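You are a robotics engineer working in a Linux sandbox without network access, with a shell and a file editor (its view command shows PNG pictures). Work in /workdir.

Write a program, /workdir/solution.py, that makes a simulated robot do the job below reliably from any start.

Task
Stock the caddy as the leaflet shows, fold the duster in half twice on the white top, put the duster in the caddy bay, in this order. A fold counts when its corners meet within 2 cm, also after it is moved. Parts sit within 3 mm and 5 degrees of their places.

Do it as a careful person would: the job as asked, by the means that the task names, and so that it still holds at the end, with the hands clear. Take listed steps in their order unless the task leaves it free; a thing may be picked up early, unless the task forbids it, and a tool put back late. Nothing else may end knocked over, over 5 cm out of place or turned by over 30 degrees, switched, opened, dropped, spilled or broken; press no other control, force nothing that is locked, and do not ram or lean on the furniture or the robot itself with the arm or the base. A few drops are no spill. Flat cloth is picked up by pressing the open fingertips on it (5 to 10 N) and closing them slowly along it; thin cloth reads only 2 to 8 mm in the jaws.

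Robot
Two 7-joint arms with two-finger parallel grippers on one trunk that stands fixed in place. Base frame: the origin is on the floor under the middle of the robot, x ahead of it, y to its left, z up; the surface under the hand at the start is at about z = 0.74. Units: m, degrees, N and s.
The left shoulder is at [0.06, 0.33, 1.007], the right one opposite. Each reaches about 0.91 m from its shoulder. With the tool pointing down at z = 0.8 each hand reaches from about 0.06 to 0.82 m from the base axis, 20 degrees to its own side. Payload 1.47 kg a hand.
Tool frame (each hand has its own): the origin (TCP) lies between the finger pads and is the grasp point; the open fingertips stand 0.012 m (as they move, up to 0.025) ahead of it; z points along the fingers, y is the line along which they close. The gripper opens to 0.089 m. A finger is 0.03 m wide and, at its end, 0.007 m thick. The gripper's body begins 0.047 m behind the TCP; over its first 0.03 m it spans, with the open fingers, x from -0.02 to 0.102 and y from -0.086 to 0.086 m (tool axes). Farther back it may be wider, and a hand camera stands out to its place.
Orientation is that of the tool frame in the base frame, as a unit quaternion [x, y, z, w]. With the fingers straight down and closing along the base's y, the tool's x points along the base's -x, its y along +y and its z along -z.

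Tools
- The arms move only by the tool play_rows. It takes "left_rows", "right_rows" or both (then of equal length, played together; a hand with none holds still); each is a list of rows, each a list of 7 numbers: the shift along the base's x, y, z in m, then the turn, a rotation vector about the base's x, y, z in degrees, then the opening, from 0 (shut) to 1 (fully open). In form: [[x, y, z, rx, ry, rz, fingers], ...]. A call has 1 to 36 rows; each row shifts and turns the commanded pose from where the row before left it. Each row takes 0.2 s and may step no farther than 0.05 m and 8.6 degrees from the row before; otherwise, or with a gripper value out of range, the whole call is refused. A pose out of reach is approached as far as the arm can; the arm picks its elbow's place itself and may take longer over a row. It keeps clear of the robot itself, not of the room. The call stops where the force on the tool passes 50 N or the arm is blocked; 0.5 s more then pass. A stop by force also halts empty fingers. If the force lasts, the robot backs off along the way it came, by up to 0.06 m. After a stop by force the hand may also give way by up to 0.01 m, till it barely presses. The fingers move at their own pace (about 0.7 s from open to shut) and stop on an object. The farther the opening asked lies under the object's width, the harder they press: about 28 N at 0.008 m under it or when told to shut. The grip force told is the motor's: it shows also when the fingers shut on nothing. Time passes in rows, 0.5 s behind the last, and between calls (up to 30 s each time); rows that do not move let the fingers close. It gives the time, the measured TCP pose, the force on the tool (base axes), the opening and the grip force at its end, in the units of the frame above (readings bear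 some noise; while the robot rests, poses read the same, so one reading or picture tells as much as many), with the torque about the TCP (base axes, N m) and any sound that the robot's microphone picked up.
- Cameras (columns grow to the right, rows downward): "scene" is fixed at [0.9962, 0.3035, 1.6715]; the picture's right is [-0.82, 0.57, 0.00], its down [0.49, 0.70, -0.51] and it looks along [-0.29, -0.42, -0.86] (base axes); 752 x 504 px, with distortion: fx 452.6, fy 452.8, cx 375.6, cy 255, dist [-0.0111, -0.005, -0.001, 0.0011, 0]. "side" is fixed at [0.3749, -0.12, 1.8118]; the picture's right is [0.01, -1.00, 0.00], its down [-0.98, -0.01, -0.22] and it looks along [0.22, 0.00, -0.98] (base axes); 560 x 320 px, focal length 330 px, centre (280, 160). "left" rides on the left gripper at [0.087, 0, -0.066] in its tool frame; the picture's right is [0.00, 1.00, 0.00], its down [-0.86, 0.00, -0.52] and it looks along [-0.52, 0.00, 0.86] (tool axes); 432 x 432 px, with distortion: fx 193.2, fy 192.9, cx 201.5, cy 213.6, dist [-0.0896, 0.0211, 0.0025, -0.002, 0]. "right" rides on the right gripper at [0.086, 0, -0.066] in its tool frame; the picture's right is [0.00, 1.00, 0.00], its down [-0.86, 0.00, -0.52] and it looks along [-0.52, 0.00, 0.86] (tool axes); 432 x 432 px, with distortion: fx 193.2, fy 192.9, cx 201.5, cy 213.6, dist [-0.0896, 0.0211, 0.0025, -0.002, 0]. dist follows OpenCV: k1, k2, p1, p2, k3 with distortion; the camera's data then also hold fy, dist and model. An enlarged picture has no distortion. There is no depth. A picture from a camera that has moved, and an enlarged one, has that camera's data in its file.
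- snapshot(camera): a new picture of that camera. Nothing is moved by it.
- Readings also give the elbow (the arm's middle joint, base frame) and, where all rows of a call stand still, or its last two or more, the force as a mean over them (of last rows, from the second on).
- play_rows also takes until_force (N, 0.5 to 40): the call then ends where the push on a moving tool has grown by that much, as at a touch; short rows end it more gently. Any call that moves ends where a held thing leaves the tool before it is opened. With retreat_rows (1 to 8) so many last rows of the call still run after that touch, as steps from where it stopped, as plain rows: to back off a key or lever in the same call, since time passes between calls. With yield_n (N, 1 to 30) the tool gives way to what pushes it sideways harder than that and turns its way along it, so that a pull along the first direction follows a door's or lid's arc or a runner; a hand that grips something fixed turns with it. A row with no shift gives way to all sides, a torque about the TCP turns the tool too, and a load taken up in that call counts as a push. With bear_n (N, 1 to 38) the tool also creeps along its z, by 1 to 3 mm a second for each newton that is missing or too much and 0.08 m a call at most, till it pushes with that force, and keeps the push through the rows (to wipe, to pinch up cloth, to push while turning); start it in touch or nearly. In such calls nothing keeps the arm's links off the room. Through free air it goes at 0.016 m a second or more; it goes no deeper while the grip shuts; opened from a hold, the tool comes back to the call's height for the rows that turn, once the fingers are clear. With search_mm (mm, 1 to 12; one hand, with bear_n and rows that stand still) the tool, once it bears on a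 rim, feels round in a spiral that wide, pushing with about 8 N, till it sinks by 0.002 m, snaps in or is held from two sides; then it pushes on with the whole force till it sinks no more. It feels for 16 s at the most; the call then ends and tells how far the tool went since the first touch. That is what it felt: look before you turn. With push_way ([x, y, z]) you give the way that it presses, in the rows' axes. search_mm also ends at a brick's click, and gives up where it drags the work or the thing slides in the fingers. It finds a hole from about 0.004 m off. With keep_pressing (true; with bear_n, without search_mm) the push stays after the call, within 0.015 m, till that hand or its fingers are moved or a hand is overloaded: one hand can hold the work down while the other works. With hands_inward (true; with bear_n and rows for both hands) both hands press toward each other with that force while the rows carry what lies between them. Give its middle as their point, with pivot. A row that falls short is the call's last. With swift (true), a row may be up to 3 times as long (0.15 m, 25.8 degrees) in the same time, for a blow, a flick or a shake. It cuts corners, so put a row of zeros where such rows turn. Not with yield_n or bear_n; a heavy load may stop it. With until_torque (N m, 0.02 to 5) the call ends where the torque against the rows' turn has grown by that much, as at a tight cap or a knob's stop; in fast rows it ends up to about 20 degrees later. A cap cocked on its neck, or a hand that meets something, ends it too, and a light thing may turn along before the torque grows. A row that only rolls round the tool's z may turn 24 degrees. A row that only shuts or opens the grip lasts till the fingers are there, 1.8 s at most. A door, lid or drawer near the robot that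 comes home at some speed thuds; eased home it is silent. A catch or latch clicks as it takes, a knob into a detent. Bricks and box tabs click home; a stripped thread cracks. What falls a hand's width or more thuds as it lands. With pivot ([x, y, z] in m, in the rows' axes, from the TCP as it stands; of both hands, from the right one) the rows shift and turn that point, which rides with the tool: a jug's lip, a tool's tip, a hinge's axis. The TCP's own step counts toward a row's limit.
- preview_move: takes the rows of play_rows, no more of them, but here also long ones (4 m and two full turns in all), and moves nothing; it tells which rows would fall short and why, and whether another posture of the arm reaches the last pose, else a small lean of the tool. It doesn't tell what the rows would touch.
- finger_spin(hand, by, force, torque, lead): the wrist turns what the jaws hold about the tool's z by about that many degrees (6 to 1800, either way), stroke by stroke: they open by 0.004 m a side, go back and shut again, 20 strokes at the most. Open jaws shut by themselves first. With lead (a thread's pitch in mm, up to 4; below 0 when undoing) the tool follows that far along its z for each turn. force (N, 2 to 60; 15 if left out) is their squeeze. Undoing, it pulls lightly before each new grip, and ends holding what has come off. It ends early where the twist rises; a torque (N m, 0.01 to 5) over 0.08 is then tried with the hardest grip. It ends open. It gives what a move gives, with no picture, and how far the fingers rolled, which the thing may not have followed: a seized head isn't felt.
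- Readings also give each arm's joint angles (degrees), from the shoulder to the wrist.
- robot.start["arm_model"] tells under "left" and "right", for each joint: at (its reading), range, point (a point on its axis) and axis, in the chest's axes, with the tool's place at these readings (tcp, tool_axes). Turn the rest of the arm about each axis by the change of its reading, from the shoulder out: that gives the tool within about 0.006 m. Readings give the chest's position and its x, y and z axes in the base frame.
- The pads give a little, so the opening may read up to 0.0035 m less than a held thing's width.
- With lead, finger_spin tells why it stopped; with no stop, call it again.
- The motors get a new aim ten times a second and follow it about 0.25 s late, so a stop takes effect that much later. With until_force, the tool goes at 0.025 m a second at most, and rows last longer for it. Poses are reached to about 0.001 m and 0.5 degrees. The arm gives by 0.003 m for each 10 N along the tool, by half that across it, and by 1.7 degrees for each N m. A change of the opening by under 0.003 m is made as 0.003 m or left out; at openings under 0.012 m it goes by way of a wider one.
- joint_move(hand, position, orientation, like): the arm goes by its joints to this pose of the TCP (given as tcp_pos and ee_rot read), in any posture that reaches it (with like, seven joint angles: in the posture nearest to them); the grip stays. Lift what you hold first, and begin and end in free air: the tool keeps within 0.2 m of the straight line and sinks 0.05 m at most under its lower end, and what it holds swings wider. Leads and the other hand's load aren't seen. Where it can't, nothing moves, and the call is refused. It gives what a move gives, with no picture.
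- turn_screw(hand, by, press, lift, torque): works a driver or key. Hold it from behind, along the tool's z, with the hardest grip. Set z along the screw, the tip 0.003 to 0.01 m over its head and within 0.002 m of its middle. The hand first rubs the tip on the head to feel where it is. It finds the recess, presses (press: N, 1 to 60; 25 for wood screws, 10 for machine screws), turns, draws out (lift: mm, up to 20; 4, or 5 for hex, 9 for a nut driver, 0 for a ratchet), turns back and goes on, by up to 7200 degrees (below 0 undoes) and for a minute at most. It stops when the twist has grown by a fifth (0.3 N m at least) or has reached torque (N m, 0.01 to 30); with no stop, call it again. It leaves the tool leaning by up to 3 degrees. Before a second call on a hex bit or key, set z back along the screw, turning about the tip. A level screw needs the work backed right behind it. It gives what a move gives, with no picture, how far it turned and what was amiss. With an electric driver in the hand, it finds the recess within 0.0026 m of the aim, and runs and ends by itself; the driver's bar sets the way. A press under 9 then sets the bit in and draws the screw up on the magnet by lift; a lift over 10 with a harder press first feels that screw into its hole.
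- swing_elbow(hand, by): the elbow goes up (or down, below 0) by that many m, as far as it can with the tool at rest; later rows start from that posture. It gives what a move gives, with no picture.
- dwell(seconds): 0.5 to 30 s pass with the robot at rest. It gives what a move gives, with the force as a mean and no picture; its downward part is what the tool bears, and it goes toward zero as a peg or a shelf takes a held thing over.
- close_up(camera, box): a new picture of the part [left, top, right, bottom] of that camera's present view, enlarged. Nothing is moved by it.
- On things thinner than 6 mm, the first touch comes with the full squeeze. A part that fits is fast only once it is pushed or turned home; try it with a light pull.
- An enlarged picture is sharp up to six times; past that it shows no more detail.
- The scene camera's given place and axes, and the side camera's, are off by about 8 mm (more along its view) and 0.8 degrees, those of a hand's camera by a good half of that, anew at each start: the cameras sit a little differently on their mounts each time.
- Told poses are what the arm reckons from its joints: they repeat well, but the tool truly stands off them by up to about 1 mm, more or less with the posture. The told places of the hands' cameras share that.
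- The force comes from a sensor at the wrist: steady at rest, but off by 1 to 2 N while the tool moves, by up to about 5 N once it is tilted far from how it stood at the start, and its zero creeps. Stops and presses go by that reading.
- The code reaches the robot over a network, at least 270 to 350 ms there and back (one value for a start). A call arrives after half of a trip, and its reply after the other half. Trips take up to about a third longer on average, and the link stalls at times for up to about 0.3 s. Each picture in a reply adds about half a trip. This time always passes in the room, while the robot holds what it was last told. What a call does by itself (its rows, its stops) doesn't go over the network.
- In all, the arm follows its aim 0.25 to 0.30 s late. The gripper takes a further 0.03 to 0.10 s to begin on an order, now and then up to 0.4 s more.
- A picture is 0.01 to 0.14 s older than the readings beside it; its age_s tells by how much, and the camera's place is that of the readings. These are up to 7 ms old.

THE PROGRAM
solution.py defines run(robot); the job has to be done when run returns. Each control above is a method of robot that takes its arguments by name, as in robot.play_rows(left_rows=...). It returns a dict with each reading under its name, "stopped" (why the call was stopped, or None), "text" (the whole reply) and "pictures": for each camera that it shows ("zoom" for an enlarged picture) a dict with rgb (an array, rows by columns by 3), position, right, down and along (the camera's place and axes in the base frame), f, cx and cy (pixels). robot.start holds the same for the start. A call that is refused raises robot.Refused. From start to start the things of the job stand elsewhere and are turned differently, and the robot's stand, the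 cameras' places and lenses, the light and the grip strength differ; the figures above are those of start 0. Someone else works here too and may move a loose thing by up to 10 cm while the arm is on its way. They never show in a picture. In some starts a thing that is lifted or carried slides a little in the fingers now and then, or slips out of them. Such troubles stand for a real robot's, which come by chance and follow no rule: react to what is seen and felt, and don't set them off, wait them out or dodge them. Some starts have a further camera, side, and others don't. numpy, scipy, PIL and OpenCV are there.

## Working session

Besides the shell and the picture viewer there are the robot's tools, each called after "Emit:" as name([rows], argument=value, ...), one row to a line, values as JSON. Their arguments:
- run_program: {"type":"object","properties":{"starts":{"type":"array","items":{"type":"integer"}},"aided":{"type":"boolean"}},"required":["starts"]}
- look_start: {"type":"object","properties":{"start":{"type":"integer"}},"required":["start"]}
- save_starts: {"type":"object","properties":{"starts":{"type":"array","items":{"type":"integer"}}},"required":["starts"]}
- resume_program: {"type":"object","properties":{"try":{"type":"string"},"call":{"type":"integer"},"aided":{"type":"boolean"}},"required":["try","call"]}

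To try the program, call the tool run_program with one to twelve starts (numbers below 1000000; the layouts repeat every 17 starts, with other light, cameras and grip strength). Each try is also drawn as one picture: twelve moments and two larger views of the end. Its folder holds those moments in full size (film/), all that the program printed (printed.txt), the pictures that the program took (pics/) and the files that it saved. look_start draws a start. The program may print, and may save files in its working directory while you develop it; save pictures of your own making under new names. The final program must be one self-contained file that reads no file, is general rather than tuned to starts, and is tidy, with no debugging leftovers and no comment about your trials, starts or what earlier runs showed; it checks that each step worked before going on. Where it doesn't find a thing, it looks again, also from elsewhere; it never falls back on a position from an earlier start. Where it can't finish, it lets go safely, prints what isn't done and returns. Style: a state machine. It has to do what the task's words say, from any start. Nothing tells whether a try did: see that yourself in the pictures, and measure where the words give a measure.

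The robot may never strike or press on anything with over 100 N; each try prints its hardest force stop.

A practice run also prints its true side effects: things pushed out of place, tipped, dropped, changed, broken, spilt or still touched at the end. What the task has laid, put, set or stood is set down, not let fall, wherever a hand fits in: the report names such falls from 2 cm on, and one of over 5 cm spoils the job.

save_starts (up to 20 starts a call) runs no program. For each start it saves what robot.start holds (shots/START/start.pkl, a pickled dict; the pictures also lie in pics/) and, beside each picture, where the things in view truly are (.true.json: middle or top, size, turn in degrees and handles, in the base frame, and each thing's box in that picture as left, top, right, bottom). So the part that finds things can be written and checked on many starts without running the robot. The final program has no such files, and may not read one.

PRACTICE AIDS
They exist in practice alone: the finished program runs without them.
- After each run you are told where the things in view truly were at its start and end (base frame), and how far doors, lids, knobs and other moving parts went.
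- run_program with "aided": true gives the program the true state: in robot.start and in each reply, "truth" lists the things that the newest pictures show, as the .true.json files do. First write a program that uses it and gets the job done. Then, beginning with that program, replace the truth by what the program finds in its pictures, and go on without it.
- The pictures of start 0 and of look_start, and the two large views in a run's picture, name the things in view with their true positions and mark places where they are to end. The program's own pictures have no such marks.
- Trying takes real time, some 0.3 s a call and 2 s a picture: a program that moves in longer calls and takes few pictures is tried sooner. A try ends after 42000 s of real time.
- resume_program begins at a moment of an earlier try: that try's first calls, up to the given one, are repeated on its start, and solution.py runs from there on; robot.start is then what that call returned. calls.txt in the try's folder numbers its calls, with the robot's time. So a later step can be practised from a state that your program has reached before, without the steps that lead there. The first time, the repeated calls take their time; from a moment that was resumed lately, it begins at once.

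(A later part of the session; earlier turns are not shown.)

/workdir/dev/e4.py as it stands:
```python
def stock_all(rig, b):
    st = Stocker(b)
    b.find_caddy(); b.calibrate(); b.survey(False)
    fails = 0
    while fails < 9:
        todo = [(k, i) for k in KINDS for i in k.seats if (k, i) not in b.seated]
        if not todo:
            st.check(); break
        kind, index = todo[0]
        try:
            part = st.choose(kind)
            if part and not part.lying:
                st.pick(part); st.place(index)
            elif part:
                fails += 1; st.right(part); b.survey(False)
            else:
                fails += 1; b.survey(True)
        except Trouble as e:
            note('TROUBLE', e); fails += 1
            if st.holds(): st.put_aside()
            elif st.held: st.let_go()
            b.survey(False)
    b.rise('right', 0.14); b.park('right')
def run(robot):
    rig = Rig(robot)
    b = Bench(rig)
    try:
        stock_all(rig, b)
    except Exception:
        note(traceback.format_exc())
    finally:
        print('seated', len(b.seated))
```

View /workdir/v/a.png

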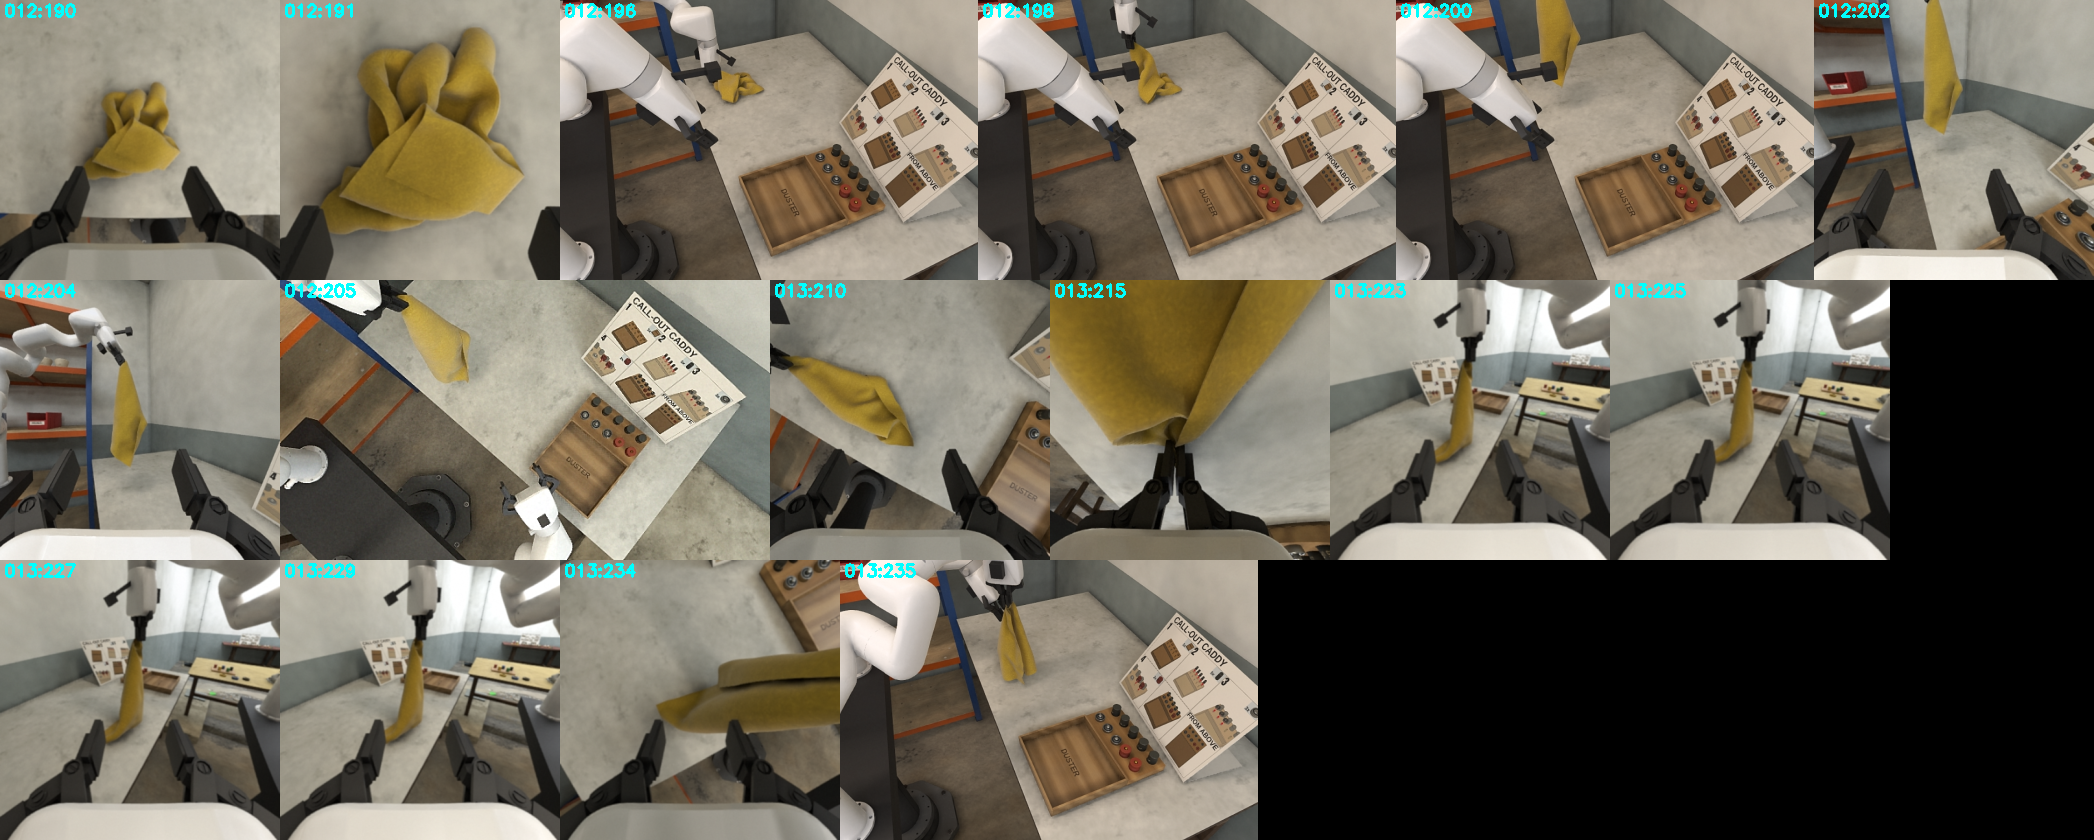

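```bash
cd /workdir/dev && sed -n 1,75p caddy.py; grep -n "def find_front" -A22 parts.py caddy.py | cut -d- -f3- ; python3 -c "
import cv2,glob
print([cv2.imread(f).shape for f in ['/workdir/runs/035_start3/c/373.png','/workdir/runs/031_start3/c/357.png','/workdir/runs/031_start3/c/343.png']])"; grep -h "survey\|calibrated" ../runs/011*/log.txt | cut -c1-110 | head -12
```

```text
# ---------------------------------------------------------------- the caddy

def robust_fit(misfit, start, scale, prior, spread, tolerance):
    """Gauss-Newton fit that sets outliers aside and keeps near a prior. Gives the fit and its misfits."""
    x, scale = np.array(start, float), np.array(scale, float)
    for _ in range(5):
        r = misfit(x)
        J = np.column_stack([(misfit(x + d) - r) * 100 for d in np.diag(scale / 100)])
        w = 1 / np.sqrt(1 + (r / tolerance) ** 2) / tolerance
        A = np.vstack([J * w[:, None], np.diag(scale / spread)])
        x = x - scale * np.linalg.lstsq(A, np.concatenate([r * w, (x - prior) / spread]), rcond=None)[0]
    return x, misfit(x)


def solid(middle, top, radius=0.0, half=(0.0, 0.0), yaw=0.0):
    """An upright column on a rounded rectangle, as a row of numbers."""
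    return [middle[0], middle[1], top, radius, half[0], half[1], math.radians(yaw)]


def offsets_from(solids, points):
    """For every solid and point, how far the point lies beside it and how far above it."""
    x, y, top, radius, a, b, yaw = np.asarray(solids).T[:, :, None]
    dx, dy = points[:, 0] - x, points[:, 1] - y
    along, across = np.abs(dx * np.cos(yaw) + dy * np.sin(yaw)), np.abs(dy * np.cos(yaw) - dx * np.sin(yaw))
    return np.hypot(np.maximum(along - a, 0), np.maximum(across - b, 0)) - radius, points[:, 2] - top


def room_among(solids, points):
    """How far the nearest of the points stays from the solids."""
    return np.maximum(*offsets_from(solids, points)).min()


class Caddy:
    """The caddy's pose. Its origin is the middle hole, on top of the block; its x runs from bay to block."""

    BLOCK, WALL, FLOOR = 0.028, 0.036, 0.006
    FRONT, BACK, HALF = 0.0263, -0.319, 0.1247
    BAY_MIDDLE, BAY_HALF = -0.2075, np.array([0.1055, 0.119])
    PITCH, HOLE, PIN_ROW = 0.048, 0.014, -0.058

    def __init__(self, origin, yaw):
        self.origin, self.yaw = np.array(origin, float), yaw

    def world(self, points):
        return np.asarray(points, float) @ turn([0, 0, self.yaw]).T + self.origin

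    def local(self, points):
        return (np.asarray(points, float)[..., :2] - self.origin[:2]) @ turn([0, 0, self.yaw])[:2, :2]

    def distance(self, points):
        """Level distance from the caddy's outline, zero within it."""
        q = self.local(points)
        ahead = np.maximum(np.maximum(q[..., 0] - self.FRONT, self.BACK - q[..., 0]), 0)
        return np.hypot(ahead, np.maximum(np.abs(q[..., 1]) - self.HALF, 0))

    def in_bay(self, points, margin=0.0):
        return (np.abs(self.local(points) - [self.BAY_MIDDLE, 0]) < self.BAY_HALF - margin).all(-1)

    def on_block(self, points, margin=0.0):
        q = self.local(points)
        return ((q[..., 0] < self.FRONT - margin) & (q[..., 0] > self.BAY_MIDDLE + self.BAY_HALF[0] + margin)
                & (np.abs(q[..., 1]) < self.HALF - margin))

    def solids(self):
        """The block, the bay's four walls and the pins."""
        near, far, side = self.BAY_MIDDLE - self.BAY_HALF[0], self.BAY_MIDDLE + self.BAY_HALF[0], self.BAY_HALF[1]
        wall = self.WALL - self.BLOCK
        boxes = [(far, self.FRONT, -self.HALF, self.HALF, 0.0), (self.BACK, near, -self.HALF, self.HALF, wall),
                 (far, far + 0.006, -self.HALF, self.HALF, wall), (self.BACK, far, side, self.HALF, wall),
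                 (self.BACK, far, -self.HALF, -side, wall)]
        return [solid(self.world([(a + b) / 2, (c + d) / 2, 0]), self.origin[2] + z, 0.0, ((b - a) / 2, (d - c) / 2), self.yaw)
                for a, b, c, d, z in boxes] + [solid(self.world([self.PIN_ROW, k * self.PITCH, 0]), self.origin[2] + 0.03, 0.005)
                                               for k in range(-2, 3)]
parts.py:217:def find_front(views, top):
    """The top's near edge: its x straight ahead of the robot, and its slope along y."""
    plan = Plan([0.2, -0.5], [0.8, 0.5], 0.002)
    white, seen = plan.mean(views, top, lambda view: np.clip(view.light, 0, 0.8) * (np.abs(view.warm) < 0.08))
    rise = np.zeros_like(white)
    rise[2:-2] = (white[4:] - white[:-4]) * (seen[4:] > 0) * (seen[:-4] > 0)
    x, y = np.moveaxis(plan.xy, -1, 0)
    lines = [(plan.read(rise, np.stack([x + slope * y, y], -1)).sum(1), slope) for slope in np.linspace(-0.3, 0.3, 61)]
    strength, slope = max(lines, key=lambda line: line[0].max())
    return x[strength.argmax(), 0], slope
[(432, 432, 3), (432, 432, 3), (432, 432, 3)]
  # calibrated [ 0.8564 -0.3734  0.768 ] 0.4095 [-0.0038 -0.005  -0.0106 -0.2479 -0.0325  0.2035] 0.9862
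  # survey (np.float64(0.49400000000000027), np.float64(0.0)) 115 [('capacitor', [0.543, -0.076, 0.766], np.Fa
  # survey (np.float64(0.49400000000000027), np.float64(0.0)) 118 [('bearing', [0.616, -0.121, 0.745], np.Fals
  # calibrated [ 0.8572 -0.3752  0.768 ] -0.2323 [ 0.0063 -0.005  -0.0009 -0.194  -0.652   0.4529] 0.9773
  # survey (np.float64(0.4980000000000003), np.float64(0.0)) 115 [('capacitor', [0.548, -0.193, 0.766], np.Fal
  # calibrated [ 0.8563 -0.3746  0.7677] 0.4129 [-0.0027  0.0032  0.0012  0.3856  0.2213  0.1177] 0.9856
  # survey (np.float64(0.49400000000000027), np.float64(0.0)) 117 [('capacitor', [0.541, -0.208, 0.766], np.Fa
  # calibrated [ 0.8566 -0.3743  0.7678] -0.0178 [ 0.0024 -0.002  -0.0042 -0.3065  0.0369 -0.0641] 0.9839
  # survey (np.float64(0.4960000000000003), np.float64(0.0)) 121 [('capacitor', [0.584, -0.074, 0.766], np.Fal
  # survey (np.float64(0.4960000000000003), np.float64(0.0)) 153 [('bearing', [0.717, -0.041, 0.745], np.False
  # survey (np.float64(0.4960000000000003), np.float64(0.0)) 116 [('bearing', [0.722, -0.088, 0.745], np.False
  # survey (np.float64(0.4960000000000003), np.float64(0.0)) 116 [('bobbin', [0.594, -0.046, 0.753], np.False_
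```

```bash
cd /workdir/dev; ls; wc -l base.py cam.py caddy.py parts.py rig.py stock.py dbg.py res.py e4.py; cat base.py cam.py
```

```text
base.py
caddy.py
cam.py
dbg.py
e1.py
e2.py
e3.py
e4.py
e5.py
lg
ll
mk
mont.py
off.py
parts.py
res.py
rig.py
show
stock.py
t1.py
t2.py
t3.py
t4.py
x1.py
x10.py
x11.py
x12.py
x13.py
x14.py
x15.py
x16.py
x17.py
x18.py
x19.py
x2.py
x3.py
x4.py
x5.py
x6.py
x7.py
x8.py
x9.py
   58 base.py
  153 cam.py
  153 caddy.py
  226 parts.py
  165 rig.py
  460 stock.py
   44 dbg.py
  102 res.py
   32 e4.py
 1393 total
import collections
import enum
import functools
import itertools
import math
import time

import cv2
import numpy as np
from scipy import ndimage, optimize
from scipy.spatial.transform import Rotation

UP = np.array([0.0, 0.0, 1.0])
FULL_GAP = 0.0889
SIDES = ("left", "right")
LEAN = 30.0


def unit(v):
    v = np.asarray(v, float)
    return v / max(np.linalg.norm(v), 1e-12)


def heading(yaw):
    return np.array([math.cos(math.radians(yaw)), math.sin(math.radians(yaw)), 0.0])


def bearing_of(v):
    return math.degrees(math.atan2(v[1], v[0]))


def wrap(angle, period=360.0):
    return (angle + period / 2) % period - period / 2


def at_height(p, z):
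    return np.array([p[0], p[1], z], float)


def turn(rotvec_deg):
    return Rotation.from_rotvec(rotvec_deg, degrees=True).as_matrix()


def turn_between(a, b):
    return Rotation.from_matrix(b @ a.T).as_rotvec(degrees=True)


def tool_axes(yaw, lean=0.0, roll=0.0):
    """Tool axes with the camera on the side of `yaw` and the fingers leaning that way by `lean`."""
    h, t = heading(yaw), math.radians(lean)
    z = math.sin(t) * h - math.cos(t) * UP
    x = math.cos(t) * h + math.sin(t) * UP
    return turn(h * roll) @ np.column_stack([x, np.cross(z, x), z])


def tip_length(gap):
    """How far the fingertips stand ahead of the TCP at this opening."""
    return 0.012 + math.sqrt(0.055 ** 2 - (gap / 2 - 0.009) ** 2) - 0.042


# ---------------------------------------------------------------- pictures

CAMERA_AT = np.array([0.0864, 0.0, -0.0662])
CAMERA_AXES = np.array([[0.0, -0.8558, -0.5173], [1.0, 0.0, 0.0], [0.0, -0.5173, 0.8558]])


def camera_pose(picture):
    u, _, vt = np.linalg.svd(np.column_stack([picture["right"], picture["down"], picture["along"]]))
    return np.array(picture["position"], float), u @ vt


def tool_pose(picture):
    """The pose of the tool whose camera took this picture."""
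    centre, axes = camera_pose(picture)
    return centre - axes @ CAMERA_AXES.T @ CAMERA_AT, axes @ CAMERA_AXES.T


class View:
    """A hand camera's picture, with the geometry and the colour measures that go with it."""

    def __init__(self, picture, gap, white=None, mount=np.zeros(6)):
        self.rgb = np.ascontiguousarray(picture["rgb"])
        self.told = camera_pose(picture)
        self.K = np.array([[picture["f"], 0, picture["cx"]], [0, picture.get("fy", picture["f"]), picture["cy"]],
                           [0, 0, 1.0]])
        self.dist = np.array(picture.get("dist", np.zeros(5)), float)
        self.gap = gap
        self.hidden = np.zeros(self.rgb.shape[:2], np.uint8)
        self.remount(mount)
        smooth = cv2.GaussianBlur(self.rgb.astype(np.float32), (0, 0), 0.8) + 2.0
        self.white = white_of(smooth) if white is None else white
        r, g, b = np.moveaxis(smooth / self.white.astype(np.float32), -1, 0)
        self.light = (r + g + b) / 3
        self.warm = (r - b) / (r + b)
        self.red = (r - g) / (r + g)
        self.yellow = (g - b) / (g + b) - self.red

    def remount(self, mount):
        """Corrects the told camera by a shift (m) and a turn (degrees) in its own axes."""
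        self.centre = self.told[0] + self.told[1] @ mount[:3]
        self.axes = self.told[1] @ turn(mount[3:])

    def project(self, points):
        q = (np.asarray(points, float) - self.centre) @ self.axes
        depth = np.maximum(q[..., 2], 1e-4)
        x, y = q[..., 0] / depth, q[..., 1] / depth
        k1, k2, p1, p2, k3 = self.dist
        r2 = np.minimum(x * x + y * y, 4.0)
        s = 1 + r2 * (k1 + r2 * (k2 + r2 * k3))
        u = x * s + 2 * p1 * x * y + p2 * (r2 + 2 * x * x)
        v = y * s + p1 * (r2 + 2 * y * y) + 2 * p2 * x * y
        return np.stack([self.K[0, 0] * u + self.K[0, 2], self.K[1, 1] * v + self.K[1, 2]], -1)

    def own_rays(self, pixels):
        px = np.asarray(pixels, float)
        stop = (cv2.TERM_CRITERIA_COUNT, 20, 0)
        xy = cv2.undistortPointsIter(px.reshape(-1, 1, 2), self.K, self.dist, None, None, stop).reshape(px.shape)
        return np.concatenate([xy, np.ones(px.shape[:-1] + (1,))], -1)

    def on_level(self, own_rays, z):
        d = own_rays @ self.axes.T
        return self.centre + d * ((z - self.centre[2]) / d[..., 2])[..., None]

    def hide(self, hulls):
        """From now on, what lies behind these convex things counts as not seen."""
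        self.hidden[:] = 0
        for points in hulls:
            cv2.fillConvexPoly(self.hidden, cv2.convexHull(self.project(points).round().astype(np.int32)), 1)

    def clear(self, points, margin=0.002):
        """Which points lie in the picture and are not hidden, as by the camera's own gripper."""
        px = self.project(points)
        rows, columns = self.rgb.shape[:2]
        ok = (px[..., 0] > 1) & (px[..., 0] < columns - 2) & (px[..., 1] > 1) & (px[..., 1] < rows - 2)
        cells = np.where(ok[..., None], px, 0).round().astype(int)
        ok &= self.hidden[cells[..., 1], cells[..., 0]] == 0
        eye = CAMERA_AT + CAMERA_AXES @ ((self.centre - self.told[0]) @ self.told[1])
        way = ((np.asarray(points) - self.centre) @ self.told[1] @ CAMERA_AXES.T).astype(np.float32)
        way[np.abs(way) < 1e-9] = 1e-9
        half, tip = self.gap / 2, tip_length(self.gap)
        boxes = [((-0.04, -0.058, -0.16), (0.034, 0.058, -0.041))]
        for s in (1, -1):
            boxes += [((-0.015, s * half, tip - 0.045), (0.015, s * (half + 0.007), tip)),
                      ((-0.016, s * half, tip - 0.06), (0.016, s * (half + 0.018), tip - 0.013)),
                      ((-0.017, s * half, tip - 0.1), (0.017, s * (half + 0.05), tip - 0.04))]
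        for a, b in boxes:
            near = (np.minimum(a, b) - margin - eye).astype(np.float32) / way
            far = (np.maximum(a, b) + margin - eye).astype(np.float32) / way
            enter, leave = np.minimum(near, far).max(-1), np.maximum(near, far).min(-1)
            ok &= ~((enter < leave) & (enter < 1) & (leave > 0))
        return ok

    def sample(self, image, points):
        px = self.project(points).astype(np.float32)
        return cv2.remap(image, px[..., 0], px[..., 1], cv2.INTER_LINEAR, borderMode=cv2.BORDER_REPLICATE)

    def edges(self, image, points, normals, reach, width=0.0006):
        """Along each normal, the offset at which the image rises most steeply, and by how much."""
        offsets = np.linspace(-reach, reach, 41)
        lines = points[:, None] + normals[:, None] * offsets[:, None]
        rise = self.sample(image, lines + normals[:, None] * width) - self.sample(image, lines - normals[:, None] * width)
        best = np.clip(rise.argmax(1), 1, 39)
        a, b, c = (rise[np.arange(len(best)), best + k] for k in (-1, 0, 1))
        found = offsets[best] + np.clip(0.5 * (a - c) / np.minimum(a - 2 * b + c, -1e-9), -1, 1) * reach / 20
        seen = (b >= a) & (b >= c) & self.clear(points + normals * (found[:, None] + 2 * width))
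        return found, np.where(seen, b, 0.0)


def white_of(rgb):
    """The colour of the white top, which fills much of a picture taken from above."""
    px = rgb[:rgb.shape[0] // 2].reshape(-1, 3)
    px = px[(px.max(1) - px.min(1)) < 0.33 * px.max(1)]
    low, high = np.percentile(px.sum(1), [45, 85])
    return np.median(px[(px.sum(1) >= low) & (px.sum(1) <= high)], axis=0)


class Plan:
    """A raster over a level rectangle: rows run along x, columns along y."""

    def __init__(self, low, high, step):
        self.low, self.step = np.array(low[:2], float), step
        self.xy = np.stack(np.meshgrid(np.arange(low[0], high[0], step), np.arange(low[1], high[1], step),
                                       indexing="ij"), -1)
        self.shape = self.xy.shape[:2]

    def at(self, z):
        return np.concatenate([self.xy, np.full(self.shape + (1,), z)], -1)

    def place(self, cells):
        return self.low + np.asarray(cells, float) * self.step

    def cell(self, places):
        return (np.asarray(places, float)[..., :2] - self.low) / self.step

    def mean(self, views, z, image_of):
        """The mean of the views' images on a level, and how many views see each cell."""
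        level, (total, seen) = self.at(z), np.zeros((2,) + self.shape, np.float32)
        for view in views:
            ok = view.clear(level)
            total += ok * view.sample(image_of(view).astype(np.float32), level)
            seen += ok
        return total / np.maximum(seen, 1), seen

    def read(self, image, places):
        cells = self.cell(places)
        return ndimage.map_coordinates(image.astype(np.float32), np.moveaxis(cells, -1, 0), order=1, mode="nearest")


def spokes(count):
    angles = (np.arange(count) + 0.5) * 2 * math.pi / count
    return np.column_stack([np.cos(angles), np.sin(angles), np.zeros(count)])
```

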